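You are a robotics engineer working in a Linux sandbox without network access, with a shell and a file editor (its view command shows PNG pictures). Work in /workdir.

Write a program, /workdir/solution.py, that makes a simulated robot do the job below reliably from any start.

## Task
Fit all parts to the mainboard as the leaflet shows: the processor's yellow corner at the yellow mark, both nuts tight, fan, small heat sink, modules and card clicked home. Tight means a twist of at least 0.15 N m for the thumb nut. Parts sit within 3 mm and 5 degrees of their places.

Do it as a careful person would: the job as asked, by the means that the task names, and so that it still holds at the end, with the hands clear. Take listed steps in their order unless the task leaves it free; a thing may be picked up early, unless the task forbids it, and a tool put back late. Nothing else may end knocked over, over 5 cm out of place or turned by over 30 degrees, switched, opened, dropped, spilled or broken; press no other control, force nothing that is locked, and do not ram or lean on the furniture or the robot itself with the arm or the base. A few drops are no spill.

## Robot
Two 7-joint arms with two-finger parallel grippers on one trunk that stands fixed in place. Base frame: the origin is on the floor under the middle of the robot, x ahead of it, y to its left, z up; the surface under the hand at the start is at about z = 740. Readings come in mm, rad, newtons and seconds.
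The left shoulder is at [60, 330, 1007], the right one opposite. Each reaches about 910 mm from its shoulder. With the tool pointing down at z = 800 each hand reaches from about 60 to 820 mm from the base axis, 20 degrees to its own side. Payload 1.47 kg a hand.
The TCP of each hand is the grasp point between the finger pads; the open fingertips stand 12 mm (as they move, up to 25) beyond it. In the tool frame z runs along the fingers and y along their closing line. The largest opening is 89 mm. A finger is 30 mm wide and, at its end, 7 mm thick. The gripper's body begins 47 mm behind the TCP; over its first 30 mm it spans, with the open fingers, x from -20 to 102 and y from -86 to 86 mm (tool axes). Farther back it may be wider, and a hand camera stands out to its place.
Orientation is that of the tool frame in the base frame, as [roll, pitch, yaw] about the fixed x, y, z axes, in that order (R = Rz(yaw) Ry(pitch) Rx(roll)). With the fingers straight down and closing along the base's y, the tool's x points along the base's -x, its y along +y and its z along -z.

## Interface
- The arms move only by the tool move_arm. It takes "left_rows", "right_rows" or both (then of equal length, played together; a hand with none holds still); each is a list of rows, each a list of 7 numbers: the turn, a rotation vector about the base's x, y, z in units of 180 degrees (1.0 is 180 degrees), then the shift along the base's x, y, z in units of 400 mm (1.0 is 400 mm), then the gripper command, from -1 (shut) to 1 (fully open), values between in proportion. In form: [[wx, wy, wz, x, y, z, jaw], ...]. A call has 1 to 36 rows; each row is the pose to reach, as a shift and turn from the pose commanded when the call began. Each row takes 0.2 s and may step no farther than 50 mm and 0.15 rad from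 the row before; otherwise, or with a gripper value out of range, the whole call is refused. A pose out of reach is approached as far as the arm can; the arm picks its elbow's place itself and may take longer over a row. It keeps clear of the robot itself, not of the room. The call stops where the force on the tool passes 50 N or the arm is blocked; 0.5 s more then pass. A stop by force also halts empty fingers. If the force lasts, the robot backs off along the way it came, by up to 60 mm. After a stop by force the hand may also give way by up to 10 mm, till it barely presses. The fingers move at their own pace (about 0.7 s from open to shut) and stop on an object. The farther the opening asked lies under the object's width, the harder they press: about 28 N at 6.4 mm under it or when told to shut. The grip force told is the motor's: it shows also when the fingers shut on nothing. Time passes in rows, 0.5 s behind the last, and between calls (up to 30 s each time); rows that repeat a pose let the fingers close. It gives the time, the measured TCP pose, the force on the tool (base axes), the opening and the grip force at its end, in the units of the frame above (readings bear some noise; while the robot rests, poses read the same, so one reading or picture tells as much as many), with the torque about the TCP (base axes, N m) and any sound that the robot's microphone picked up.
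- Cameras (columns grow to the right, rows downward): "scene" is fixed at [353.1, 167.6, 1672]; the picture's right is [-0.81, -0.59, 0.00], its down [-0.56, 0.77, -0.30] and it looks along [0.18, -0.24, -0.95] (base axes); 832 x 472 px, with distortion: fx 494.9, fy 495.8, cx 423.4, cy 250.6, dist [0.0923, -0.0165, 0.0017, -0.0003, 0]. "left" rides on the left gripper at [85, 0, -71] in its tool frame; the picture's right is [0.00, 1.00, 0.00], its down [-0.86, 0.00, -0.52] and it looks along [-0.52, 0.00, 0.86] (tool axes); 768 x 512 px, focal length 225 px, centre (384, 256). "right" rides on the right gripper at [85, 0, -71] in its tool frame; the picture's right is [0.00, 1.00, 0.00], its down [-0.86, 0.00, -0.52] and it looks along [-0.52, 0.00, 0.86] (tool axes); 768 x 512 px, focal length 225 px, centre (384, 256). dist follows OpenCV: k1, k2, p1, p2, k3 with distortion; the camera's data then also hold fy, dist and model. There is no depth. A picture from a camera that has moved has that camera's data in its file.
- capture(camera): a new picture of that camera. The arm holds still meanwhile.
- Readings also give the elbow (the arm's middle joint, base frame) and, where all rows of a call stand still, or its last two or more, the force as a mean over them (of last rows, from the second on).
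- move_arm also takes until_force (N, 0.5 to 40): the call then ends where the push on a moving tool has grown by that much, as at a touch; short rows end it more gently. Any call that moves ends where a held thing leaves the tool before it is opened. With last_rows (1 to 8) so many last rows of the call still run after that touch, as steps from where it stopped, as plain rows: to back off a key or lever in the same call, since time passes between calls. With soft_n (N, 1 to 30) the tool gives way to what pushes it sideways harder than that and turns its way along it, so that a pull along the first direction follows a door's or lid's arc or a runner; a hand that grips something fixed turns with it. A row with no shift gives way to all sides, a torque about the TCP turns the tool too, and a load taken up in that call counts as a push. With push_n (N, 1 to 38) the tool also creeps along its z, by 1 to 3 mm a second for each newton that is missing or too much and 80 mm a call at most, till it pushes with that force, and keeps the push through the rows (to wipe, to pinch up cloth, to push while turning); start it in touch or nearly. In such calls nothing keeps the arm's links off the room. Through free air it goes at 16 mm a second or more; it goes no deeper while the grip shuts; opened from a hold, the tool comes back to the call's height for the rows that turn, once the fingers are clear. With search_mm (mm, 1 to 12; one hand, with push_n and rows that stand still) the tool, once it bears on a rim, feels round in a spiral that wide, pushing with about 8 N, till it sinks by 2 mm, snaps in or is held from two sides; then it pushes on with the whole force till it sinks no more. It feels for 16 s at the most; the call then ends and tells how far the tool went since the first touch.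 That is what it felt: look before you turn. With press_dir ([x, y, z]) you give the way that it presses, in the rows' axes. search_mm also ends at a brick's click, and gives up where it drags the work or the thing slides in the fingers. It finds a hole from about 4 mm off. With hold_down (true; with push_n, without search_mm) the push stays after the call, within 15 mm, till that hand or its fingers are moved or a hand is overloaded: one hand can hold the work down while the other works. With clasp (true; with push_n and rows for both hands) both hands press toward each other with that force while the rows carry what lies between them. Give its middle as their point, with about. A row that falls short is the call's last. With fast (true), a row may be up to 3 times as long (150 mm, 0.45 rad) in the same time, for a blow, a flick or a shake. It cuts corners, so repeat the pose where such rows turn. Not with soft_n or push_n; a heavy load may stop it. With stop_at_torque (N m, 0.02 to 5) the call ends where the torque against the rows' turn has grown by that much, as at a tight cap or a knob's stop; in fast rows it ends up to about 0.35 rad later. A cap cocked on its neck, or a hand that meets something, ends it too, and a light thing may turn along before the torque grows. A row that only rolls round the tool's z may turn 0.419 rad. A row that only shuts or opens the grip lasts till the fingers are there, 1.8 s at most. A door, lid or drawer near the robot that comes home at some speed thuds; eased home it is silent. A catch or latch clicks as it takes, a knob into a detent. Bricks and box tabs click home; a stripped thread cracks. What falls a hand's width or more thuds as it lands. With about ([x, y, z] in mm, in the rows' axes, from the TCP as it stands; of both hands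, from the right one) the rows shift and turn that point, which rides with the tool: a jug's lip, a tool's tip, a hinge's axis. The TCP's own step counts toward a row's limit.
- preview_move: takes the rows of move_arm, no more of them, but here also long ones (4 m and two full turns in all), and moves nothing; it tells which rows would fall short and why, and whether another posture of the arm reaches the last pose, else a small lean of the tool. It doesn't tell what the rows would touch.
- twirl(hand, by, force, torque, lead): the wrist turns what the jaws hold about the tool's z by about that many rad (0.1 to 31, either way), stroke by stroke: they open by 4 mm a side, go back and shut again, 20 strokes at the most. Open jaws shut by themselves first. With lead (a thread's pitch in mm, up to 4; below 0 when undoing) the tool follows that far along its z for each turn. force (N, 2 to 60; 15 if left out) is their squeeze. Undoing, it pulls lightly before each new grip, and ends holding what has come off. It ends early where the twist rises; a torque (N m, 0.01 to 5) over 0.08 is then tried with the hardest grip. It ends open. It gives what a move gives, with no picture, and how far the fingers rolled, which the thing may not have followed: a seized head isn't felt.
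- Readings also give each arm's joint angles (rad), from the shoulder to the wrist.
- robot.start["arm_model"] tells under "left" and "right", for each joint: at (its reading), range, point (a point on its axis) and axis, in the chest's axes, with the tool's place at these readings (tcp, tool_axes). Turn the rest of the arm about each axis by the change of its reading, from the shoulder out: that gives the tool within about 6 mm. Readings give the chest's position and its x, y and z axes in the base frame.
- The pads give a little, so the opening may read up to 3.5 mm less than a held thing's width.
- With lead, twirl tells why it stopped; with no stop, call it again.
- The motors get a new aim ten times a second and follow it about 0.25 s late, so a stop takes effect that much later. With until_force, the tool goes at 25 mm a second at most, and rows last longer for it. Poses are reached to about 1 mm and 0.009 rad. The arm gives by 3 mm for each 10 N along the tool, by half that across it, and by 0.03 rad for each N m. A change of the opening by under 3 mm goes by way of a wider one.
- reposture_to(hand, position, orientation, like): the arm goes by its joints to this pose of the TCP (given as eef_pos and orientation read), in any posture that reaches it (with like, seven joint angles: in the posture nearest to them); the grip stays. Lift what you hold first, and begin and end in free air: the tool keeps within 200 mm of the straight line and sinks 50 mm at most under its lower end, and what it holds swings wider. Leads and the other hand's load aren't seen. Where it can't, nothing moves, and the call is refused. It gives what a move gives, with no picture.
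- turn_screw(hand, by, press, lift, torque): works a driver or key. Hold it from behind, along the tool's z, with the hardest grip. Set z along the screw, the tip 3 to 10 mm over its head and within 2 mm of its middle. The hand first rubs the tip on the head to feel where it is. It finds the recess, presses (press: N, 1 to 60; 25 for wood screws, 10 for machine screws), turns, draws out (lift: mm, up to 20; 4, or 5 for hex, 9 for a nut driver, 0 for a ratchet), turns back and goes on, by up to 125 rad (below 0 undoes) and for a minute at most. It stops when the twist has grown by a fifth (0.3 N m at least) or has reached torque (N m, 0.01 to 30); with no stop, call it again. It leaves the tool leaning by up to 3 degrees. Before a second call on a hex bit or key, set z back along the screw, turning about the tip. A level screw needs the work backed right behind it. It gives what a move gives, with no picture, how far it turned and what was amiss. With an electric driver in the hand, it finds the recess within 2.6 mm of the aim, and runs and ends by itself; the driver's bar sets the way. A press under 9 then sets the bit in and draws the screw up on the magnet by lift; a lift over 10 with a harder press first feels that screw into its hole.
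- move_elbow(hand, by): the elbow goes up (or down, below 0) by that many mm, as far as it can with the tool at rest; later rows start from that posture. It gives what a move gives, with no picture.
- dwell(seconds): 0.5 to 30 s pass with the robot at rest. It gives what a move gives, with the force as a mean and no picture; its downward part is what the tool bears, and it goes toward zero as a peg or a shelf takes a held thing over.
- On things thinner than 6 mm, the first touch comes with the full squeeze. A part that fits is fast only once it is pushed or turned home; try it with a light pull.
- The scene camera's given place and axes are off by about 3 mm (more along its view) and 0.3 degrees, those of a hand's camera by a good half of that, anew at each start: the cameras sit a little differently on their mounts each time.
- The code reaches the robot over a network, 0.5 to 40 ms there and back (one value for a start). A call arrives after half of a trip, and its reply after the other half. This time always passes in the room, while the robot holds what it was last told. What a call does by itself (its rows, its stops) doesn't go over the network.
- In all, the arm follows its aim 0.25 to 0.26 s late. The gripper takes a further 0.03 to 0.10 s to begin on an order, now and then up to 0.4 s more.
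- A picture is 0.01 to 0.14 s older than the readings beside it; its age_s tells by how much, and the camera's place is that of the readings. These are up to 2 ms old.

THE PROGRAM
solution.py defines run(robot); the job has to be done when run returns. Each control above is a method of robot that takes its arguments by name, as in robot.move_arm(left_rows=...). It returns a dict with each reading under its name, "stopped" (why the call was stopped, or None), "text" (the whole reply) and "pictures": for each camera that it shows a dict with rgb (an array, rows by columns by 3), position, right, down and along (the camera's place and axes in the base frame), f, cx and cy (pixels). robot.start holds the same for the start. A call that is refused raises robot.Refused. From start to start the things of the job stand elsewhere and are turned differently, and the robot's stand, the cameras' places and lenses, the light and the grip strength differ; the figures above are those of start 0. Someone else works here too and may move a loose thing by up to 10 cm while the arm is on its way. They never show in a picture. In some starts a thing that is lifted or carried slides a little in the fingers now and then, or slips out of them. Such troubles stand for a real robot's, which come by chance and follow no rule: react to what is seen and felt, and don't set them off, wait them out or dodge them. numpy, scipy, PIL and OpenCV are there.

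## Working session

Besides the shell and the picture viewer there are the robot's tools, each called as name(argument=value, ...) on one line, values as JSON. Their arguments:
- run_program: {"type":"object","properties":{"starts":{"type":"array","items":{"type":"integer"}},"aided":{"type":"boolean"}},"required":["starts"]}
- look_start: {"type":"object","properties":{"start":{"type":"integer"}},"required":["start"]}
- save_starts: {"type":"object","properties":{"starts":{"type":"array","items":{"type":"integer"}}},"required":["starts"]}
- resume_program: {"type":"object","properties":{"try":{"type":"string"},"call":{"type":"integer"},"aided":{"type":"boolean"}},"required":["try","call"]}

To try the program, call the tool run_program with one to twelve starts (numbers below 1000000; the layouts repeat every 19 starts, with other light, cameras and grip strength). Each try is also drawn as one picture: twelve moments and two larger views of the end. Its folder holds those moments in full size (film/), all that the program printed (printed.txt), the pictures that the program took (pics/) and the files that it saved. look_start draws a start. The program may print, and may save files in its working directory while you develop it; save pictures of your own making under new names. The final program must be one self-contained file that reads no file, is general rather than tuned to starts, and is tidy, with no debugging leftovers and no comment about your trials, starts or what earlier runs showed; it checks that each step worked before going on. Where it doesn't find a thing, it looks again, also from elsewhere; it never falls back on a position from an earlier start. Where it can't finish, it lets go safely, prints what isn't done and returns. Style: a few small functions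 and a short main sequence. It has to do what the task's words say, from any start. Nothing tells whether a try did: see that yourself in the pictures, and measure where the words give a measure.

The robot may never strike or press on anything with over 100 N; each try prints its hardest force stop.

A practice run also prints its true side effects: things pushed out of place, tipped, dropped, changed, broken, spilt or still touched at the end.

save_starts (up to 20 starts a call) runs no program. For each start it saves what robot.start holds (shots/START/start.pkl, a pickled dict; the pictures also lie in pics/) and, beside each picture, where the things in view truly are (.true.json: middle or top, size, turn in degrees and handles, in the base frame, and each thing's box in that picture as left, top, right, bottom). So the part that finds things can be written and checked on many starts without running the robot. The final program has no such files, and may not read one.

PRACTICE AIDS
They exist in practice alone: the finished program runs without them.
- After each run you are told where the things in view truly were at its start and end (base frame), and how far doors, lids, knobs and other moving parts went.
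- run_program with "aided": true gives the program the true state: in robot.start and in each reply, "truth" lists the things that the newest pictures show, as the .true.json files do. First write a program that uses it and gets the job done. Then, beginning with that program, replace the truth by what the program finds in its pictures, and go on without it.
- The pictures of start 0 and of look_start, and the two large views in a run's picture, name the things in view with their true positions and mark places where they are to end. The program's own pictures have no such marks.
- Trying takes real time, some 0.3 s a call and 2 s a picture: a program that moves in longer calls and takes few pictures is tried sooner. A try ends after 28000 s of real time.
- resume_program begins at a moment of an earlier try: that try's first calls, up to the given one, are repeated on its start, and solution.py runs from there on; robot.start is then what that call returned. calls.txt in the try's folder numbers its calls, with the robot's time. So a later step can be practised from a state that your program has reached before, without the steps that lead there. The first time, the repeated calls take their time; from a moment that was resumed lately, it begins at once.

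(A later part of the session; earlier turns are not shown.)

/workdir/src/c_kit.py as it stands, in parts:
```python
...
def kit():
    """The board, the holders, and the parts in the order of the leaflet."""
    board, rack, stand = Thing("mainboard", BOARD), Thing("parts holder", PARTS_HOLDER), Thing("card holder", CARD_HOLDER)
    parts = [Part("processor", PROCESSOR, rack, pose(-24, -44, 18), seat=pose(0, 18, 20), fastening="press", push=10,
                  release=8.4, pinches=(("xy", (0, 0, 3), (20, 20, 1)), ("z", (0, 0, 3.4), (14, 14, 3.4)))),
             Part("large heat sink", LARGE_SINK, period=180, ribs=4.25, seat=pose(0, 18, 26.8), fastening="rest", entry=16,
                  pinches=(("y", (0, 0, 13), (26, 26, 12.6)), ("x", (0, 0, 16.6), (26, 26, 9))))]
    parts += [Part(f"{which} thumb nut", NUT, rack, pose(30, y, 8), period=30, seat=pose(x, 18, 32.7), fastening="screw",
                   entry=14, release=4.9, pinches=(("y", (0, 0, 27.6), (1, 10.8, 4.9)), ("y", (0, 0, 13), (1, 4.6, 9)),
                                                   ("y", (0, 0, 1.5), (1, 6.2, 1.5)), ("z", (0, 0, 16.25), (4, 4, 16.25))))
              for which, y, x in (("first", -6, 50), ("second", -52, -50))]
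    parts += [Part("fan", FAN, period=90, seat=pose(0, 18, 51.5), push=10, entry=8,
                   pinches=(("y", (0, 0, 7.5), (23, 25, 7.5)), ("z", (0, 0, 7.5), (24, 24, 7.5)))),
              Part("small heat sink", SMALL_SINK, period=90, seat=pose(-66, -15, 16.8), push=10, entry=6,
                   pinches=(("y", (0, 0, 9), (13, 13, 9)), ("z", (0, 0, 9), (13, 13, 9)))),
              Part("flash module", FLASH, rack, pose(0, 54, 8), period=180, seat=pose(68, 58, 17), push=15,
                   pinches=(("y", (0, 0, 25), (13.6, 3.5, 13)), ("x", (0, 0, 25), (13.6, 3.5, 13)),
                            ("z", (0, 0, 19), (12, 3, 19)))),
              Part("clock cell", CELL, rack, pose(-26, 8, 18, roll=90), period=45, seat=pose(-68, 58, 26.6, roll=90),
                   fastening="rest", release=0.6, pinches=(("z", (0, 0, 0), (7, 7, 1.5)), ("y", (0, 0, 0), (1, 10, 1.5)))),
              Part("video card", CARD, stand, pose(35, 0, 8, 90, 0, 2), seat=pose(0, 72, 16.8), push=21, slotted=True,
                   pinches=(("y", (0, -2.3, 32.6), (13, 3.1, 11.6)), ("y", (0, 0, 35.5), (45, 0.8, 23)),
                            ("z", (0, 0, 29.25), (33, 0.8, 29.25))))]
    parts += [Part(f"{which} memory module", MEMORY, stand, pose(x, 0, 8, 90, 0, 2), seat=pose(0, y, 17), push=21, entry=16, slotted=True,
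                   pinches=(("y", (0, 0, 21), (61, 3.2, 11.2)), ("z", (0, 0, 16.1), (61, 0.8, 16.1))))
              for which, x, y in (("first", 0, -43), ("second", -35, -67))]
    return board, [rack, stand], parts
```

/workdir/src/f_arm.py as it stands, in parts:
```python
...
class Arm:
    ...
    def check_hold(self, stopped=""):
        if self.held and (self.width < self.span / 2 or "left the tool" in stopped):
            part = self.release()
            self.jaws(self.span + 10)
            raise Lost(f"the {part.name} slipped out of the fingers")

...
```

```bash
cd /workdir; cat src/h_plan.py src/i_job.py
```

```text
# ---------------------------------------------------------------- choosing grips

PLAY = 11            # how much wider than a part the fingers open
HANDOVER_COST, LIMIT = 14, 80
ACROSS = {"x": pose(yaw=90), "y": pose(), "z": pose(roll=90)}

Grip = collections.namedtuple("Grip", "cost hand width")      # the hand's pose in the part's frame
Hold = collections.namedtuple("Hold", "cost arm grip frame")  # an arm with a grip on the part at a pose


def cheapest(*choices):
    return min(choices, key=lambda choice: choice[0])


def pinch_grips(block, half_x, width, half_z):
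    """Grips that close along the y axis of a block: from all round, at several places and depths."""
    face = np.insert(grid_over(np.array([[-1, -1], [1.01, 1.01]]), 0.05).reshape(-1, 2) * (half_x, half_z), 1, 0, 1)
    full = min(1, 15 / max(half_x, half_z)) * min(1, 9 / min(half_x, half_z))
    for angle in range(0, 360, 10):
        x, _, z = (face @ pose(pitch=angle)[:3, :3]).T
        for aside in np.linspace(-1, 1, 9) * (x.max() + 11):
            under = z[abs(x - aside) < 15]
            for depth in (1.5, 2.5, 5, 7.5, 10, 13, 18):
                share = min(1, (under < under.min() + depth).sum() / len(face) / full)
                hand = block @ pose(pitch=angle) @ pose(aside, 0, under.min() + depth - fingertip(width))
                yield Grip(1.5 * (1 - share) + 12 / depth + abs(aside) / 8, hand, width)


@functools.cache
def grips(shape, pinches):
    """All grips in which the fingers touch the part only where they should."""
    found = []
    for rank, (axes, middle, halves) in enumerate(pinches):
        for axis in axes:
            half_x, half_y, half_z = abs(np.array(halves) @ ACROSS[axis][:3, :3])
            found += [Grip(cost + 2.5 * rank, hand @ pose(yaw=flip), width)
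                      for cost, hand, width in pinch_grips(pose(*middle) @ ACROSS[axis], half_x, 2 * half_y, half_z)
                      if clearance(hand_shape(round(width + 2)), hand, [(shape, np.eye(4))]) > 0 for flip in (0, 180)]
    return found


def crowding(bench, hand, width, play, *without):
    """How little room the hand has at a pose, open and shut; infinite if none."""
    wide, shut = hand_shape(round(width + play)), hand_shape(round(width))
    room = moved(hand, shut.corners)[:, 2].min() + 0.5 - TABLE_Z
    for shape in (wide, shut):
        room = min(room, clearance(shape, hand, bench.scene(*without))) if room >= 0 else room
    x, y, height = moved(raised(hand, -TABLE_Z), wide.corners).T
    (_, right), (far, left) = bench.area
    beyond = max(0, *(x - far - 10 - height / 2), *(np.maximum(right - y, y - left)[height < 100] - 25))
    return max(0, 2 - room) + beyond / 4 if room >= 0 else math.inf


def buried(scene, hands, widths):
    """A quick test of many poses of the hand: whether a corner of it is under the table or in something on it."""
    grid, eye = grid_over(TABLE_AREA, 2), np.array([600, 0, 1e5])
    rays = unit(lifted(grid, TABLE_Z).reshape(-1, 3) - eye)
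    heights = np.maximum(eye[2] + render(scene, eye, rays)[0] * rays[:, 2], TABLE_Z)
    heights = cv2.erode(heights.reshape(grid.shape[:2]), np.ones((3, 3)))
    under = np.zeros(len(hands), bool)
    for corners in np.array([hand_shape(round(width)).corners for width in np.unique(widths)]).swapaxes(0, 1):
        points = (hands[:, :3, :3] @ corners[np.unique(widths, return_inverse=True)[1], :, None])[..., 0] + hands[:, :3, 3]
        cells = np.clip(np.round((points[:, :2] - TABLE_AREA[0]) / 2).astype(int), 0, np.array(heights.shape) - 1)
        under |= points[:, 2] < heights[tuple(cells.T)] - 0.5
    return under


def holds(bench, part, frame, play):
    """For each arm and grip on the part at a pose: the least it may cost, and a function for the Hold itself."""
    frames, choices = part.alike(frame), grips(part.shape, part.pinches)
    hands = np.array(frames)[:, None] @ np.array([grip.hand for grip in choices])
    usable = tilt_of(hands) < 55
    widths = np.broadcast_to([grip.width + play for grip in choices], usable.shape)
    usable[usable.copy()] = ~buried(bench.scene(part), hands[usable], widths[usable])
    costs = np.where(usable, tilt_of(hands) / 10, np.inf) + [grip.cost for grip in choices]
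    costs = np.hstack([costs + arm.strain(hands) for arm in bench.arms])

    @functools.cache
    def hold(number):
        arm, grip = bench.arms[number // len(choices)], choices[number % len(choices)]
        best = Hold(math.inf, arm, grip, frame)
        for turn in np.argsort(costs[:, number]):
            if costs[turn, number] < best.cost:
                cost = costs[turn, number] + crowding(bench, frames[turn] @ grip.hand, grip.width, play, part)
                best = cheapest(best, Hold(cost, arm, grip, frames[turn]))
        return best
    return costs.min(0), hold


def affordable(costs, hold):
    """A spread of the possible Holds, with more of the cheap ones."""
    numbers = np.argsort(costs)[:(costs < LIMIT).sum()]
    numbers = numbers[np.unique((np.linspace(0, 1, 1500, endpoint=False) ** 2 * len(numbers)).astype(int))[:len(numbers)]]
    return sorted((hold(number) for number in numbers if hold(number).cost < LIMIT), key=lambda found: found.cost)


def handover(part, givers, takers, limit):
    """A cheap pair of Holds, one for each arm, that can be on the part together."""
    def best_of(pairs, best):
        for giver, taker in sorted(pairs, key=lambda pair: pair[0].cost + pair[1].cost):
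            cost, scene = giver.cost + taker.cost + HANDOVER_COST, [(hand_shape(round(giver.grip.width + 4)), giver.grip.hand)]
            if cost < best[0] and giver.arm is not taker.arm and giver.grip.hand[:3, 2] @ taker.grip.hand[:3, 2] < 0.4:
                room = clearance(hand_shape(round(taker.grip.width + PLAY - 2)), taker.grip.hand, scene)
                best = cheapest(best, (cost + max(0, 3 - room) if room > 0.5 else math.inf, giver, taker))
        return best

    takers = [Hold(cost, arm, grip._replace(hand=turn @ grip.hand), frame @ inv(turn))
              for cost, arm, grip, frame in takers for turn in part.alike(np.eye(4))]
    shares = np.random.default_rng(0).random((100000 if givers and takers else 0, 2)) ** 2
    best = best_of([(givers[i], takers[j]) for i, j in np.unique((shares * (len(givers), len(takers))).astype(int), axis=0)],
                   (limit, None, None))
    if best[1] is not None:
        best = best_of([(best[1], taker) for taker in takers], best)
        best = best_of([(giver, best[2]) for giver in givers], best)
    return best


def fitting_holds(bench, part):
    return holds(bench, part, raised(bench.board.frame @ part.seat, part.release + 0.5), PLAY - 4)


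def plan(bench, part):
    """The Holds for picking the part up and for fitting it; their arms differ if it has to change hands."""
    (picks, pick_hold), (fits, fit_hold) = holds(bench, part, part.frame, PLAY), fitting_holds(bench, part)
    best = LIMIT, None, None
    for number in np.argsort(picks + fits):
        if picks[number] + fits[number] < best[0] and pick_hold(number).cost + fits[number] < best[0]:
            best = cheapest(best, (pick_hold(number).cost + fit_hold(number).cost, pick_hold(number), fit_hold(number)))
    if best[0] > picks.min() + fits.min() + HANDOVER_COST:
        best = cheapest(best, handover(part, affordable(picks, pick_hold), affordable(fits, fit_hold), best[0]))
    if best[1] is None:
        raise Trouble(f"the hands cannot bring the {part.name} to its place")
    note('plan', part.name, f'{best[0]:.1f}', *(told(h) for h in best[1:]))
    return best[1:]


def plan_taking(bench, giver):
    """The Hold with which the other arm can take over what an arm holds, and fit it."""
    part = giver.held
    giving = Hold(0, giver, Grip(0, inv(part.place), giver.span), part.frame)
    taking = handover(part, [giving], affordable(*fitting_holds(bench, part)), LIMIT)[2]
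    if taking is None:
        raise Trouble(f"the {part.name} cannot change hands")
    return taking


# ---------------------------------------------------------------- carrying

HOVER = 45
MEETING = (490, 0)


def behind(hand, distance):
    return hand @ pose(z=-distance)


def take(arm, part, grip):
    """Moves the open fingers onto the part and shuts them; returns whether they have it."""
    hand = part.frame @ grip.hand
    arm.go(behind(hand, 25))
    if arm.go(hand, step=4, until_force=5) and norm(gap(arm.frame, hand)) < 5:
        if norm((hand - arm.frame)[:3, 3]) > 1:
            arm.shift(*(hand - arm.frame)[:3, 3])
        error = gap(arm.frame, hand)
        arm.jaws(0)
        if -3.5 < arm.width - grip.width < 2.5 and arm.width > grip.width / 2:
            part.put(arm.frame @ nudge(error * (1, 0, 1, 0, 1, 0)) @ inv(grip.hand), arm)
            arm.held, arm.span = part, grip.width
            return True
    let_go(arm, grip.width + PLAY)
    return False


def let_go(arm, opening, distance=HOVER):
    arm.unload()
    arm.jaws(opening)
    arm.go(behind(arm.aim, min(distance, 30)), step=10)
    arm.go(behind(arm.aim, max(0, distance - 30)))


def pick(bench, part):
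    """Finds the part, grips it and draws it straight up; returns the Hold that it is to be fitted with."""
    for _ in range(5):
        first, last = plan(bench, part)
        arm = first.arm
        part.put(first.frame, part.base)
        bench.use(arm)
        arm.opening = first.grip.width + PLAY
        arm.travel(behind(part.frame @ first.grip.hand, HOVER))
        if bench.see(part, arm, [arm.look()]) and norm(gap(first.frame, part.frame)) < 8:
            if not take(arm, part, first.grip):
                raise Lost(f"the fingers missed the {part.name}")
            arm.go(raised(arm.aim, 20), step=5)
            return last
    raise Trouble(f"the {part.name} cannot be made out")


def meeting_pose(hands):
    """A pose of the part above the table that suits both arms, given each arm's hand in the part's frame."""
    (right, first), (left, second) = sorted(hands, key=lambda pair: pair[0].side)
    level = nudge(np.r_[0, 0, 0, Rotation.align_vectors([[0, 1, 0]], [first[:3, 2] - second[:3, 2]])[0].as_rotvec(True)])
    corners = np.vstack([moved(hand, hand_shape(20).corners) for hand in (first, second)])
    choices = []
    for pitch, roll, yaw in itertools.product(range(0, 360, 15), (-20, 0, 20), (-30, 0, 30)):
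        frame = pose(*MEETING, 0, yaw, 0, roll) @ pose(pitch=pitch) @ level
        frame = raised(frame, TRAVEL_Z - moved(frame, corners)[:, 2].min())
        choices.append((sum(arm.strain(frame @ hand) + (tilt_of(frame @ hand) / 45) ** 2 for arm, hand in hands), frame))
    return cheapest(*choices)[1]


def hand_over(bench, giver, hold):
    """Passes the held part to the other hand; returns the Hold that it is to be fitted with."""
    part, taker = giver.held, hold.arm
    for _ in range(4):
        giver.travel(meeting_pose([(giver, inv(part.place)), (taker, hold.grip.hand)]) @ inv(part.place))
        taker.opening, expected = hold.grip.width + PLAY, part.frame
        taker.travel(behind(expected @ hold.grip.hand, 130))
        taker.go(behind(expected @ hold.grip.hand, 35))
        bench.see_held(giver, [giver.look(), taker.look()], LOOSE_IN_HAND, range(0, part.period, 90))
        if norm(gap(expected, part.frame)) < 15 and take(taker, part, hold.grip):
            giver.held = None
            let_go(giver, giver.span + 6, 130)
            giver.park()
            return hold
        taker.go(behind(taker.aim, 90))
        hold = plan_taking(bench, giver)
    raise Trouble(f"the {part.name} does not change hands")


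def set_down(arm, hand):
    """Lowers what the arm holds until it bears, and lets go of it."""
    arm.travel(raised(hand, 30))
    arm.go(raised(hand, -30), step=3, until_force=3)
    arm.release()
    let_go(arm, arm.span + PLAY)


# ---------------------------------------------------------------- fitting

def line_up(bench, arm, goal, height, slack):
    """Holds the part over its goal on the board, and measures board and part afresh."""
    for _ in range(4):
        expected = bench.board.frame @ goal @ inv(arm.held.place)
        arm.travel(raised(expected, height))
        view = arm.look()
        bench.see_held(arm, [view], slack)
        if bench.see(bench.board, arm, [view]) and norm(gap(expected, bench.board.frame @ goal @ inv(arm.held.place))) < 8:
            return
    raise Trouble("the mainboard cannot be made out")


def press(arm, goal, limit):
    """Pushes the held part down in line with its goal, until it clicks, resists or strays."""
    for _ in range(25):
        error = (goal - arm.held.frame)[:3, 3]
        note('      rel', (-error).round(1))
        if arm.clicked or arm.force[2] > limit or norm(error[:2]) > 2.5 or error[2] > 9:
            return
        arm.shift(*(0.5 * error[:2] + 0.06 * arm.force[:2]), -1.2)


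def coax(arm, goal):
    """Helps a part that bears on a rim into its opening: along a slot, or else round in a spiral."""
    arm.unload(5)
    if arm.held.slotted:
        arm.follow([pose(*goal[:3, 0] * along) @ arm.aim for along in (1.2, 2.4, 0, -1.2, -2.4, 0)])
    else:
        arm.follow([arm.aim] * 2, push_n=max(arm.held.push, 8), search_mm=4, press_dir=[0, 0, -1])
        arm.aim = arm.frame


def insert(arm, goal):
    """Lowers the held part to its goal; returns whether it is in its opening."""
    part, arm.clicked = arm.held, False
    arm.go(raised(goal, part.entry + 2 - part.release) @ inv(part.place), step=5, until_force=4)
    arm.go(raised(goal, -1) @ inv(part.place), step=1.5, until_force=3)
    for attempt in range(3):
        if part.fastening != "press":
            press(arm, goal, part.push)
        error = (part.frame - goal)[:3, 3]
        note('RESULT insert', part.name, error.round(1), arm.clicked)
        if arm.clicked or part.fastening != "click" and error[2] < 1.5 or norm(error[:2]) > 4 or attempt == 2:
            break
        coax(arm, goal)
    return arm.clicked or error[2] < 1.5 and norm(error[:2]) < 2.5


def place(bench, arm, goal, slack):
    """Sets the held part into its place on the board and lets go of it; returns whether it clicked."""
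    part = arm.held
    line_up(bench, arm, goal, 75, slack)
    for _ in range(6):
        line_up(bench, arm, goal, part.entry + 10, slack)
        if insert(arm, bench.board.frame @ goal):
            arm.release().put(bench.board.frame @ raised(goal, -part.release - 0.5), bench.board)
            part.fallen = False
            let_go(arm, arm.span + PLAY - 4)
            return arm.clicked
        arm.unload()
        arm.go(raised(arm.aim, 25), step=5)
        slack = LOOSE_IN_HAND
    raise Trouble(f"the {part.name} does not go in")


def carry(bench, part):
    """Takes a part from where it is to its place; returns whether it clicked home."""
    hold = pick(bench, part)
    slack = LOOSE_IN_HAND if part.fallen or part.base is not hold.arm else IN_HAND
    if part.base is not hold.arm:
        hold = hand_over(bench, part.base, hold)
    return place(bench, hold.arm, inv(bench.board.frame) @ hold.frame, slack)


def press_down(bench, part):
    """Draws a part over its seat with the shut fingers and presses on it; returns whether it is home."""
    arm = bench.nearest_arm(part.frame)
    seat = cheapest(*((norm(gap(seat, part.frame)), seat) for seat in part.alike(bench.board.frame @ part.seat)))[1]
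    top = seat @ pose(0, 3.5 * part.slotted, part.shape.high[2])
    hand = cheapest(*((arm.strain(hand), hand) for hand in (top @ pose(yaw=turn) @ DOWN for turn in (0, 180))))[1]
    hand = arm.within_reach(behind(hand, fingertip(0)))
    x, y, _, _, _, yaw = gap(seat, part.frame)
    touch = seat @ pose(x, y, 0, yaw) @ inv(seat) @ hand
    arm.opening, arm.clicked = 0, False
    arm.travel(raised(touch, 20))
    arm.go(raised(touch, -2), step=1.5, until_force=3)
    if norm((x, y, yaw)) > 1.5:
        arm.follow(arm.route(arm.aim, raised(hand, (arm.aim - hand)[2, 3] - 1), 1))
    for _ in range(20):
        if arm.force[2] < part.push and not arm.clicked and (arm.frame - hand)[2, 3] > -4:
            arm.shift(0, 0, -1.2)
    proud = (arm.frame - hand)[2, 3]
    note('RESULT press_down', part.name, arm.clicked, round(proud, 1))
    arm.unload()
    arm.go(raised(hand, HOVER), step=10)
    if arm.clicked or abs(proud) < 1.5:
        part.put(seat, bench.board)
    return arm.clicked or abs(proud) < 1.5


def install(bench, part):
    """Brings a part home, again and again if need be."""
    for _ in range(8):
        note('=====', part.name)
        try:
            if not bench.in_seat(part) and carry(bench, part):
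                return
            if part.fastening in ("rest", "screw") or press_down(bench, part):
                return
            raise Lost(f"the {part.name} is not home")
        except Lost as lost:
            note('RESULT lost', lost)
            bench.find_fallen(part)
    raise Trouble(f"the {part.name} keeps getting lost")


# ---------------------------------------------------------------- nuts

KNOB = 21.6


def twist_tight(arm):
    """Twists on in short steps; returns whether the nut resists with more than the twist asked for."""
    twists = [0, 0]
    for _ in range(16):
        twists = sorted(twists + [arm.torque[2] if arm.roll(9, stop_at_torque=0.3) else 0.3])
        if twists[-3] > 0.19:
            break
    note('      torques', np.array(twists[2:]))
    return twists[-2] > 0.16


def screw(bench, nut, strokes):
    """Turns a nut down by so many strokes at most; returns whether it is tight."""
    note('=====', 'screw', nut.name)
    arm = bench.nearest_arm(nut.frame)
    first, last = TWIST_RANGE[::-arm.side]

    def around_nut():
        return arm.upright(*moved(bench.board.frame @ nut.seat, (0, 0, 23.8 + fingertip(KNOB))), first)

    arm.opening = KNOB + PLAY
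    arm.travel(raised(around_nut(), HOVER))
    if not bench.see(bench.board, arm, [arm.look()]):
        arm.travel(raised(around_nut(), HOVER))
    resists = tight = False
    for _ in range(strokes):
        if not arm.go(around_nut(), step=4, until_force=6):
            break
        arm.jaws(0)
        if abs(arm.width - KNOB) > 2.5:
            break
        tight = resists and twist_tight(arm)
        resists = not (resists or arm.roll(abs(last - first), stop_at_torque=0.15))
        arm.jaws(KNOB + PLAY)
        if tight:
            break
        arm.roll(arm.side * (arm.twist(arm.aim) - first))
    let_go(arm, KNOB + PLAY)
    note('RESULT screw', nut.name, tight)
    return tight


def tighten(bench, nuts):
    """Runs both nuts down, then tightens them in turn."""
    screw(bench, nuts[0], 6)
    for nut in nuts[::-1] + nuts[1:]:
        if not screw(bench, nut, 14) and not screw(bench, nut, 6):
            raise Trouble(f"the {nut.name} does not come tight")


# ---------------------------------------------------------------- the job

def run(robot):
    bench = Bench(robot)
    _T['bench'] = bench
    nuts = [part for part in bench.parts if part.fastening == "screw"]
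    to_do = list(bench.parts)
    try:
        bench.get_bearings()
        for part in bench.parts:
            install(bench, part)
            if part is nuts[-1]:
                tighten(bench, nuts)
            to_do.remove(part)
    except (Trouble, robot.Refused) as trouble:
        print(f"Stopped, because {trouble}. Not done:", ", ".join(part.name for part in to_do))
        note('RESULT stopped', trouble)
    for arm in bench.arms:
        arm.park()
```

```bash
cd /workdir; cat dev/slippy.py dev/trace.py /tmp/x17.py; cat dev/off.py dev/build.sh
```

```text
STARTS = {492.9: 0, 415.4: 1, 445.6: 2, 425.7: 3, 405.1: 4, 410.9: 5, 428.2: 6, 422.2: 7, 414.0: 8, 422.0: 9, 448.7: 10, 488.5: 11, 436.7: 12, 429.2: 13, 412.0: 14, 461.3: 15, 540.6: 16, 500.9: 17, 441.1: 18}
def which_start(robot):
    x, y, z = robot.start['left_eef_pos']
    return min(STARTS.items(), key=lambda kv: abs(kv[0] - x) + (kv[1] in (7, 9)) * (abs(z - {7: 1032.9, 9: 1018.5}.get(kv[1], z)) > 5))[1]

class Slippy:
    """Practice only: lets a carried part fall in a long move."""
    def __init__(s, robot, seed):
        s.robot, s.armed, s.rng = robot, False, np.random.default_rng(seed)
    def __getattr__(s, n): return getattr(s.robot, n)
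    def move_arm(s, **kw):
        key = 'left_rows' if 'left_rows' in kw else 'right_rows'; rows = kw[key]
        arm = [a for a in _T['bench'].arms if key.startswith(a.name)][0]
        if s.armed and arm.held and len(rows) >= 3 and len(kw) == 1:
            s.armed -= 1
        else:
            return s.robot.move_arm(**kw)
        if not s.armed:
            k = int(s.rng.integers(len(rows) // 4, len(rows))); n = min(len(rows), k + 6)
            rows = [r[:6] + [min(1, (arm.span + 25) / 44.5 - 1)] if i >= k else r for i, r in enumerate(rows[:n])]
            note('RESULT induced', arm.held.name, k, len(kw[key]))
            s.robot.move_arm(**{key: rows}); _T['calls'] += 1
            rep = dict(s.robot.move_arm(**{key: [[0] * 6 + [-1]]}))
            rep['stopped'] = 'the held thing left the tool'
            return rep
        return s.robot.move_arm(**kw)


def drill(robot, names, tight=False):
    import traceback
    x = robot.start['left_eef_pos']; robot = Slippy(robot, int(sum(x) * 10) + int(robot.start['pictures']['scene']['rgb'][::9, ::9].sum()))
    bench = Bench(robot); _T['bench'] = bench
    bench.get_bearings()
    last = max(i for i, p in enumerate(bench.parts) if any(n in p.name for n in names))
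    for part in bench.parts[:last + 1]:
        if any(n in part.name for n in names): robot.armed = int(robot.rng.choice([1, 2, 3], p=[0.2, 0.6, 0.2]))
        elif not tight and 'nut' in part.name: continue
        try:
            install(bench, part)
            if tight and 'second thumb' in part.name: tighten(bench, bench.parts[2:4])
        except Exception as e:
            note('RESULT stopped', repr(e)[:80], traceback.format_exc() if not isinstance(e, Trouble) else '')
            for arm in bench.arms:
                try:
                    arm.aim = arm.frame
                    arm.go(raised(arm.aim, 40)); arm.park()
                    if arm.held: arm.release().place = None; arm.jaws(89)
                except Exception as e: note('RESULT cleanup', repr(e)[:80])
    for arm in bench.arms: arm.park()


import pickle as _pk, re
np.set_printoptions(precision=2, suppress=True, linewidth=200)
_T = {'n': 0, 'calls': 0, 'truth': None, 't': 0}
_LOG = open('log.txt', 'a', buffering=1)
def note(*a): print(' ', *a, file=_LOG)
def trace(a, frames, options):
    import sys
    f = sys._getframe(2)
    while f.f_code.co_name in ('go', 'travel', 'follow', 'jaws', 'shift'): f = f.f_back
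    e = a.frame[:3, 3] - frames[-1][:3, 3]
    note(f"#{_T['calls']} {_T['t']:.0f}s {a.name[0]} {f.f_code.co_name} n{len(frames)} {options or ''} at {a.frame[:3,3].round(1)} e {e.round(1)} {gap(frames[-1], a.frame)[3:].round(1)} f {a.force.round(1)} w {a.width} q7 {_T[a.name][6]:.2f} tw {a.twist(a.frame):.0f} st {a.stretch(a.frame):.0f}", _T['heard'] or '', a.stopped[:60])
    if (norm(e) > 4 or norm(gap(frames[-1], a.frame)[3:]) > 3) and not options and len(frames) <= 36 or _T.get('verbose'):
        note('      joints', np.array(a.joints), 'text', ' | '.join(l for l in _T['text'].split('\n') if not re.match(r'(left|right|chest)[_ ]|time', l))[:500])
def desc(T): return f"{T[:3,3].round(1)} yaw {yaw_of(T):.1f} tilt {gap(pose(*T[:3,3],yaw_of(T)),T)[3:5].round(1)}"
_read0 = Arm.read
def _read(s, rep):
    _T['t'] = rep['time']; _T['text'] = rep.get('text', ''); _T[s.name] = rep[s.name + '_joint angles']; _T['heard'] = rep.get('heard'); _T['calls'] += rep is not s.robot.start
    _read0(s, rep)
Arm.read = _read
def _look(s):
    s.read(s.robot.dwell(seconds=0.5)); s.check_hold()
    cap = s.robot.capture(camera=s.name); p = cap['pictures'][s.name]; _T['calls'] += 1; _T['n'] += 1
    v = View(p, s); v.id = _T['n']; v.truth = cap.get('truth')
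    _T['truth'] = cap.get('truth')
    _pk.dump(dict(jpg=cv2.imencode('.png', p['rgb'])[1], f=p['f'], cx=p['cx'], cy=p['cy'], frame=s.frame, mount=s.mount, gain=s.gain, width=s.width, name=s.name, truth=cap.get('truth'), call=_T['calls'], things=[(t.name, t.frame if t.known else None, getattr(t.base, 'name', None)) for t in _T['bench'].things] if 'bench' in _T else None), open(f"v{_T['n']:03d}.pkl", 'wb'))
    note(f"#{_T['calls']} look v{_T['n']:03d}")
    return v
Arm.look = _look

def truth_of(thing):
    th = _T['truth']
    if not th: return ''
    th = th['things'] if isinstance(th, dict) else th
    key = thing.name.replace('first ', '').replace('second ', '')
    c = [t for t in th if t['name'] == key or t['name'] == 'processor ' + key]
    if not c: return 'unseen'
    mid = moved(thing.frame, (thing.shape.low + thing.shape.high) / 2)
    t = min(c, key=lambda t: norm(mid - t['centre']))
    return f"truth-est {(np.array(t['centre']) - mid).round(1)} yaw {t.get('yaw')} tilt {t.get('tilt')}"

def told(h):
    hand = h.frame @ h.grip.hand; tip = (h.grip.hand @ pose(z=fingertip(h.grip.width)))[:3, 3]
    return f"[{h.arm.name[0]} {h.cost:.1f} w{h.grip.width:.0f} tip {tip.round(1)} tilt {tilt_of(hand):.0f} st {h.arm.stretch(hand):.0f} tw {h.arm.twist(hand):.0f}]"


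STARTS = {492.9: 0, 415.4: 1, 445.6: 2, 425.7: 3, 405.1: 4, 410.9: 5, 428.2: 6, 422.2: 7, 414.0: 8, 422.0: 9, 448.7: 10, 488.5: 11, 436.7: 12, 429.2: 13, 412.0: 14, 461.3: 15, 540.6: 16, 500.9: 17, 441.1: 18}
def which_start(robot):
    x, y, z = robot.start['left_eef_pos']
    return min(STARTS.items(), key=lambda kv: abs(kv[0] - x) + (kv[1] in (7, 9)) * (abs(z - {7: 1032.9, 9: 1018.5}.get(kv[1], z)) > 5))[1]

class Slippy:
    """Practice only: lets a carried part fall in a long move."""
    def __init__(s, robot, seed):
        s.robot, s.armed, s.rng = robot, False, np.random.default_rng(seed)
    def __getattr__(s, n): return getattr(s.robot, n)
    def move_arm(s, **kw):
        key = 'left_rows' if 'left_rows' in kw else 'right_rows'; rows = kw[key]
        arm = [a for a in _T['bench'].arms if key.startswith(a.name)][0]
        if s.armed and arm.held and len(rows) >= 3 and len(kw) == 1:
            s.armed -= 1
        else:
            return s.robot.move_arm(**kw)
        if not s.armed:
            k = int(s.rng.integers(len(rows) // 4, len(rows))); n = min(len(rows), k + 6)
            rows = [r[:6] + [min(1, (arm.span + 25) / 44.5 - 1)] if i >= k else r for i, r in enumerate(rows[:n])]
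            note('RESULT induced', arm.held.name, k, len(kw[key]))
            s.robot.move_arm(**{key: rows}); _T['calls'] += 1
            rep = dict(s.robot.move_arm(**{key: [[0] * 6 + [-1]]}))
            rep['stopped'] = 'the held thing left the tool'
            return rep
        return s.robot.move_arm(**kw)


def drill(robot, names, tight=False):
    import traceback
    x = robot.start['left_eef_pos']; robot = Slippy(robot, int(sum(x) * 10) + int(robot.start['pictures']['scene']['rgb'][::9, ::9].sum()))
    bench = Bench(robot); _T['bench'] = bench
    bench.get_bearings()
    last = max(i for i, p in enumerate(bench.parts) if any(n in p.name for n in names))
    for part in bench.parts[:last + 1]:
        if any(n in part.name for n in names): robot.armed = int(robot.rng.choice([1, 2, 3], p=[0.2, 0.6, 0.2]))
        elif not tight and 'nut' in part.name: continue
        try:
            install(bench, part)
            if tight and 'second thumb' in part.name: tighten(bench, bench.parts[2:4])
        except Exception as e:
            note('RESULT stopped', repr(e)[:80], traceback.format_exc() if not isinstance(e, Trouble) else '')
            for arm in bench.arms:
                try:
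                    arm.aim = arm.frame
                    arm.go(raised(arm.aim, 40)); arm.park()
                    if arm.held: arm.release().place = None; arm.jaws(89)
                except Exception as e: note('RESULT cleanup', repr(e)[:80])
    for arm in bench.arms: arm.park()
def run(robot): drill(robot, ('processor', 'large', 'nut', 'fan', 'small'))
import sys,glob,pickle,time,types; sys.path.insert(0,'/workdir/dev')
for _f in sorted(glob.glob('/workdir/src/[a-z]_*.py')): exec(compile(open(_f).read(),_f,'exec'))
from PIL import Image
from geo import tile,gam
np.set_printoptions(precision=2,suppress=True,linewidth=190)
def note(*a): print(' ',*a)
def desc(T): return f"{T[:3,3].round(1)} yaw {yaw_of(T):.1f} tilt {gap(pose(*T[:3,3],yaw_of(T)),T)[3:5].round(1)}"
def loadv(f,gain=None,mount=None):
    d=pickle.load(open(f,'rb')); p=dict(rgb=cv2.imdecode(d['jpg'],1),f=d['f'],cx=d['cx'],cy=d['cy'])
    a=types.SimpleNamespace(frame=d['frame'],mount=d['mount'] if mount is None else mount,gain=d['gain'] if gain is None else gain,width=d['width'],name=d['name'])
    v=View(p,a); v.d=d; v.arm=a; v.truth=d['truth']; return v
LAY=pickle.load(open('/workdir/dev/layouts.pkl','rb'))
def true_pose(start,name,k=0,z=740):
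    c,y=LAY[start%19][name][k]; return pose(c[0],c[1],z,y)
def overlay(shape,frame,v,others=(),size=400,pad=14):
    pts,ac,ch,_=visible_edges(shape,frame,v,list(others))
    px=v.project(moved(frame,shape.corners)); lo=np.clip(px.min(0)-pad,0,[767,511]); hi=np.clip(px.max(0)+pad,0,[767,511])
    s=size/max(max(hi-lo),20); M=np.array([[s,0,-lo[0]*s],[0,s,-lo[1]*s]])
    im=gam(np.clip(cv2.warpAffine(v.image,M,(size,size),flags=cv2.INTER_CUBIC),0,255),0.7)
    if len(pts):
        p=v.project(moved(frame,pts)); o_,s_=edge_peaks(edge_evidence(v,p,ac,ch,2.5),2.5); off,good=o_[:,4],s_[:,4]>0
        for q,o,g in zip((p-lo)*s,off,good): cv2.circle(im,tuple(int(round(a)) for a in q),1,(0,255,255) if g and abs(o)<1 else (255,0,255),-1)
    return im
def shot(v,s=1,g=0.8): return cv2.resize(gam(np.clip(v.image,0,255),g),None,fx=s,fy=s,interpolation=cv2.INTER_AREA)
CAL2={'right':np.array([1.082,-0.719,-0.312,0.016,-0.034,0.063]),'left':np.array([0.76,0.16,-0.346,0.072,-0.007,-0.008])}
def load2(pat,run='/workdir/runs/003_start2/'):
    out=[]
    for f in sorted(glob.glob(run+pat)):
        rep,cap=pickle.load(open(f,'rb')); (n,p),=cap['pictures'].items()
        T=pose(*rep[n+'_eef_pos'],*np.degrees(rep[n+'_orientation'])[::-1])
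        a=types.SimpleNamespace(frame=T,mount=LENS@pose(roll=-0.07)@nudge(CAL2[n]),gain=np.array([1.02,1.04,1.08]),width=rep[n+'_gripper_width'],name=n)
        v=View(p,a); v.name=f.split('/')[-1]; v.truth=cap.get('truth'); out.append(v)
    return out
B2=pose(564.87,-24.99,740,-95.31); PH2=pose(465.29,-194.93,740,-94.92); CH2=pose(509.6,141.1,740,-90.44)
KIT={t.name:t for t in (lambda k:[k[0],*k[1],*k[2]])(kit())}
def V(run,st,i): return loadv(f'/workdir/runs/{run:03d}_start{st}/v{i:03d}.pkl')
def known(v): return {n:f for n,f,b in v.d['things'] if f is not None}
def scene_of(v,*wo): return [(KIT[n].shape,f) for n,f in known(v).items() if n not in wo]
def tru(v,name):
    th=v.truth['things'] if isinstance(v.truth,dict) else v.truth
    return [t for t in th if name in t['name']]
def crop(v,frame,shape,size=400,pad=14,g=0.7):
    px=v.project(moved(frame,shape.corners)); lo=np.clip(px.min(0)-pad,0,[767,511]); hi=np.clip(px.max(0)+pad,0,[767,511])
    s=size/max(max(hi-lo),20); M=np.array([[s,0,-lo[0]*s],[0,s,-lo[1]*s]])
    return gam(np.clip(cv2.warpAffine(v.image,M,(size,size),flags=cv2.INTER_CUBIC),0,255),g)
def told(h):
    hand = h.frame @ h.grip.hand; tip = (h.grip.hand @ pose(z=fingertip(h.grip.width)))[:3, 3]
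    return f"[{h.arm.name[0]} {h.cost:.1f} w{h.grip.width:.0f} tip {tip.round(1)} tilt {tilt_of(hand):.0f} st {h.arm.stretch(hand):.0f} tw {h.arm.twist(hand):.0f}]"
def fake(st):
    s=pickle.load(open(f'/workdir/shots/{st}/start.pkl','rb')); b=Bench(types.SimpleNamespace(start=s))
    for t in b.things:
        if t.base is None:
            n={'fan':'processor fan'}.get(t.name,t.name)
            if n in LAY[st]: t.put(true_pose(st,n))
            elif n=='parts holder':
                c,y=LAY[st]['processor'][0]; t.put(pose(c[0],c[1],740,y)@pose(24,44))
            else:
                c,y=LAY[st]['video card'][0]; t.put(pose(c[0],c[1],740,y)@pose(0,37.3,0,-90))
    c=np.vstack([moved(f,s.corners) for s,f in b.scene()]); b.area=np.array([c.min(0),c.max(0)])[:,:2]; return b
#!/bin/sh
cd /workdir; cat src/*.py dev/trace.py $1 > solution.py; python3 -m py_compile solution.py && wc -l solution.py
```

```bash
cd /workdir; for s in 114 115 116 117 118 119; do echo "== $s"; grep -h RESULT runs/017_start$s/log.txt | grep -v 'RESULT insert' | sed -E 's/ *RESULT //; s/ thumb nut/ nut/; s/ heat sink//; s/slipped out of the fingers/slip/; s/truth-est/Δ/' | grep -v 'lost.*slip' | cut -c1-150 | head -40; done
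```

```text
== 114
induced processor 10 16
found processor [470.4 -84.2 763.8] yaw -20.0 tilt [0.3 0.3] 1.58  Δ [-0.4  0.3 -1.2] yaw -20.0 tilt 0
lost the fingers missed the processor
found processor [469.2 -84.2 763.9] yaw -19.7 tilt [ 0.3 -0.1] 1.59  Δ [-0.2  0.2 -1.3] yaw -20.0 tilt 0
lost the fingers missed the processor
found processor [469.4 -84.6 763.8] yaw -19.3 tilt [0.3 0.1] 1.58  Δ [-0.4 -0.4 -1.2] yaw -20.0 tilt 0
lost the fingers missed the processor
found processor [468.7 -85.3 764.1] yaw -19.8 tilt [0.4 0.3] 1.58  Δ [ 0.3  0.4 -1.5] yaw -20.0 tilt 0
lost the fingers missed the processor
found processor [467.6 -84.4 763.9] yaw -19.4 tilt [0.1 0.2] 1.58  Δ [ 0.4  0.4 -1.3] yaw -20.0 tilt 0
lost the fingers missed the processor
found processor [469.  -82.2 763.8] yaw -18.4 tilt [-0.  0.] 1.60  Δ [-0.   0.2 -1.2] yaw -19.0 tilt 0
lost the fingers missed the processor
found processor [468.6 -82.2 763.9] yaw -18.2 tilt [-0.1  0.1] 1.60  Δ [ 0.4  0.2 -1.3] yaw -18.0 tilt 0
lost the fingers missed the processor
found processor [468.  -81.4 764. ] yaw -18.1 tilt [ 0.8 -0.4] 1.59  Δ [-0.   0.4 -1.4] yaw -18.0 tilt 0
stopped Trouble('the processor keeps getting lost') 
induced large 14 17
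found large [499.4 -19.2 765.2] yaw -174.6 tilt [ 0.  -0.4] 0.54  Δ [-0.6  0.2  3.1] yaw 5.0 tilt 0
found large [499.4 -19.6 765.1] yaw -174.8 tilt [ 0.3 -0.4] 0.51  Δ [-0.5  0.6  3.2] yaw 5.0 tilt 0
found large [499.5 -19.4 765.3] yaw -174.7 tilt [-0.1 -0.4] 0.58  Δ [-0.6  0.5  2.9] yaw 5.0 tilt 0
found large [499.1 -19.3 765.1] yaw 5.3 tilt [0.3 0.2] 0.51  Δ [-0.1  0.3  3.1] yaw 5.0 tilt 0
found large [499.5 -19.4 765.1] yaw 5.4 tilt [-0.   0.2] 0.57  Δ [-0.5  0.4  3.1] yaw 5.0 tilt 0
found large [499.6 -19.4 765.1] yaw 5.3 tilt [-0.1  0.3] 0.51  Δ [-0.6  0.4  3. ] yaw 5.0 tilt 0
stopped Trouble('the large cannot be made out') 
induced first nut 1 5
found first nut [ 486.2 -270.4  748.1] yaw -72.7 tilt [ 0.2 -0.5] 0.60 parts holder Δ [ 0.9 -0.7 -0.3] yaw -73.0 tilt 0
induced second nut 8 11
found second nut [433.1 -35.  766.1] yaw 167.0 tilt [ 0.6 89.4] 1.03  Δ [-0.2  0.3 -0.2] yaw 77.0 tilt 90
induced fan 8 20
found fan [628.4  97.8 740.1] yaw -136.3 tilt [ 0.4 -0.6] 1.45  Δ [-0.4  0.1 -0.7] yaw 44.0 tilt 0
press_down fan False 1.1
induced small 7 12
found small [506.3 -17.4 800.4] yaw 137.2 tilt [-5.7 86.3] 0.39  Δ [ 1.3 -1.8  0.7] yaw 50.0 tilt 13
untangle [-2.74 -0.98  2.33  1.16 -2.47 -1.27  0.99]
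found small [502.  -10.2 791.9] yaw 46.0 tilt [-13.2 -13.5] 0.77  Δ [ 1.9 -2.5  1.8] yaw 50.0 tilt 13
stopped Trouble('the hands cannot bring the small to its place') 
== 115
induced processor 1 3
found processor [559.6 -24.  760.6] yaw -86.2 tilt [0.2 0.4] 1.03 mainboard Δ [-0.6 -0.  -1. ] yaw -86.0 tilt 0
press_down processor False -0.2
induced large 6 19
found large [ 629.6 -165.1  739.8] yaw -154.4 tilt [ 1.1 -0.1] 0.92  Δ [ 0.5 -0.1  2.4] yaw 25.0 tilt 0
induced first nut 2 9
stopped Trouble('the first nut cannot be found') 
induced second nut 0 3
found second nut [555.6  25.6 778.6] yaw 75.9 tilt [13.7  7.4] 0.69  Δ [ 0.2  0.3 -0.3] yaw -124.0 tilt 15
found fan [664.8 201.7 739.9] yaw -45.3 tilt [0.  0.5] 1.44  Δ [ 0.2  0.4 -0.4] yaw -135.0 tilt 0
induced fan 7 11
found fan [702.1  -1.  740.2] yaw -13.8 tilt [-0.2  0.1] 1.39  Δ [-0.1 -0.  -0.8] yaw 167.0 tilt 0
induced small 15 16
found small [533.3  34.8 761.1] yaw -173.0 tilt [17.1  1.5] 1.35  Δ [0.2 0.6 0.3] yaw -83.0 tilt 17
== 116
induced processor 9 10
found processor [584.3 -27.3 760.7] yaw -96.4 tilt [ 0.5 -0.3] 0.96 mainboard Δ [-0.2  0.3  0.8] yaw -97.0 tilt 5
press_down processor False -0.2
induced large 4 10
found large [ 610.1 -150.2  745.5] yaw 107.1 tilt [-3.5 -8.5] 0.84  Δ [ 0.1 -0.7  2.9] yaw -72.0 tilt 9
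induced first nut 6 9
found first nut [560.1 -86.6 760.9] yaw 137.0 tilt [ 7.4 77.8] 0.96  Δ [-0.8  0.4 -0.2] yaw 57.0 tilt 78
lost the fingers missed the first nut
found first nut [560.  -86.7 760.7] yaw 137.1 tilt [10.8 76.7] 0.98  Δ [-0.9  0.4 -0.2] yaw 57.0 tilt 78
induced second nut 0 3
found second nut [617.5  20.1 759.7] yaw 155.7 tilt [36.4 54.3] 0.87  Δ [-0.5  0.2  0.2] yaw -128.0 tilt 66
induced fan 2 5
found fan [716.6 125.1 739.8] yaw -172.4 tilt [-0.2 -0.3] 1.48  Δ [ 0.4 -0.1 -0.3] yaw -82.0 tilt 0
induced small 15 19
found small [581.6  81.7 764.1] yaw -42.5 tilt [   2.3 -165.8] 1.30  Δ [ 0.5  0.3 -0.5] yaw 46.0 tilt 158
== 117
induced processor 2 10
found processor [ 501.1 -248.5  764.8] yaw -54.4 tilt [  -0.2 -175.7] 1.89  Δ [ 0.3  0.4 -1.4] yaw -145.0 tilt 173
press_down processor False 0.1
induced large 5 10
found large [ 672.2 -112.5  766.9] yaw 82.1 tilt [ 0.7 -1.9] 0.75  Δ [-0.3 -0.   2.2] yaw 82.0 tilt 2
induced first nut 5 10
found first nut [ 580.7 -199.1  745.9] yaw -94.2 tilt [-21.9 -73.7] 1.14  Δ [ 0.3  0.6 -0.6] yaw -151.0 tilt 77
induced second nut 10 12
found second nut [655.8  63.9 742.8] yaw 102.8 tilt [25.8 19. ] 1.01  Δ [-0.2  0.4  0.4] yaw 174.0 tilt 33
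induced fan 0 3
found fan [638.7 -78.4 792.4] yaw -96.5 tilt [-0.1  0.4] 1.29 mainboard Δ [ 0.3 -0.5 -1. ] yaw 173.0 tilt 0
press_down fan True 0.5
induced small 5 11
found small [741.4  83.8 752.6] yaw -21.7 tilt [ 0.9 89.1] 1.41  Δ [ 0.3 -0.4  0.3] yaw 66.0 tilt 90
== 118
induced processor 0 3
found processor [562.1  22.1 760.1] yaw -79.0 tilt [ 0.1 -0.1] 1.14 mainboard Δ [-0.1 -0.1 -0.5] yaw -79.0 tilt 0
press_down processor False -0.1
found large [ 678.8 -113.2  739.2] yaw -177.2 tilt [-0.4 -0. ] 0.94  Δ [0.2 0.3 3. ] yaw 3.0 tilt 0
induced large 8 19
found large [662.  -57.1 747.6] yaw -137.2 tilt [-19.2  -0.2] 0.80  Δ [ 1.2 -0.9  3.2] yaw 43.0 tilt 19
found large [657.  -37.3 749.4] yaw 58.3 tilt [12.3 11. ] 0.71  Δ [1.4 0.7 3.3] yaw 61.0 tilt 16
induced first nut 9 11
found first nut [583.5 -18.  763.5] yaw 23.9 tilt [39.4 70.7] 1.02  Δ [-0.1  0.3 -0.5] yaw -83.0 tilt 82
induced second nut 0 3
found second nut [553.2  71.4 777.5] yaw -176.2 tilt [-0.1 -0.3] 0.87  Δ [-0.3  0.6  0.3] yaw -139.0 tilt 0
induced fan 4 12
found fan [605.3 133.4 750.3] yaw 49.9 tilt [-14.3  10.8] 1.40  Δ [ 0.2  0.4 -0.5] yaw -41.0 tilt 17
induced small 11 16
found small [524.  127.8 758.5] yaw -90.9 tilt [ -0.  179.8] 1.36  Δ [-0.   0.2 -0.5] yaw 89.0 tilt 180
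== 119
induced processor 2 3
found processor [577.5 -34.2 762.1] yaw -100.5 tilt [-1.   4.7] 0.85  Δ [-0.5 -0.5 -0.5] yaw -100.0 tilt 5
press_down processor False -0.1
induced large 3 5
found large [ 693.2 -231.4  739.8] yaw -49.4 tilt [0.9 0.1] 0.96  Δ [-0.   0.6  2.4] yaw 131.0 tilt 0
induced first nut 6 8
found first nut [574.5 -73.8 773.4] yaw 108.1 tilt [-0.4 -0.9] 0.74  Δ [-0.4  0.2 -0.7] yaw -98.0 tilt 0
induced second nut 5 11
found second nut [ 519.5 -120.5  750.8] yaw -108.0 tilt [14.9 87.7] 1.13  Δ [-0.3 -1.1 -1.2] yaw -19.0 tilt 90
induced fan 8 11
found fan [577.  -28.4 798.6] yaw 80.1 tilt [-0.8 -0.4] 0.99  Δ [ 0.1  0.4 -1.2] yaw 169.0 tilt 0
induced small 1 3
found small [553.3  34.1 757.6] yaw -98.2 tilt [0.2 0. ] 1.53 mainboard Δ [-0.3 -0.1  0.4] yaw -8.0 tilt 0
press_down small True 0.3
```

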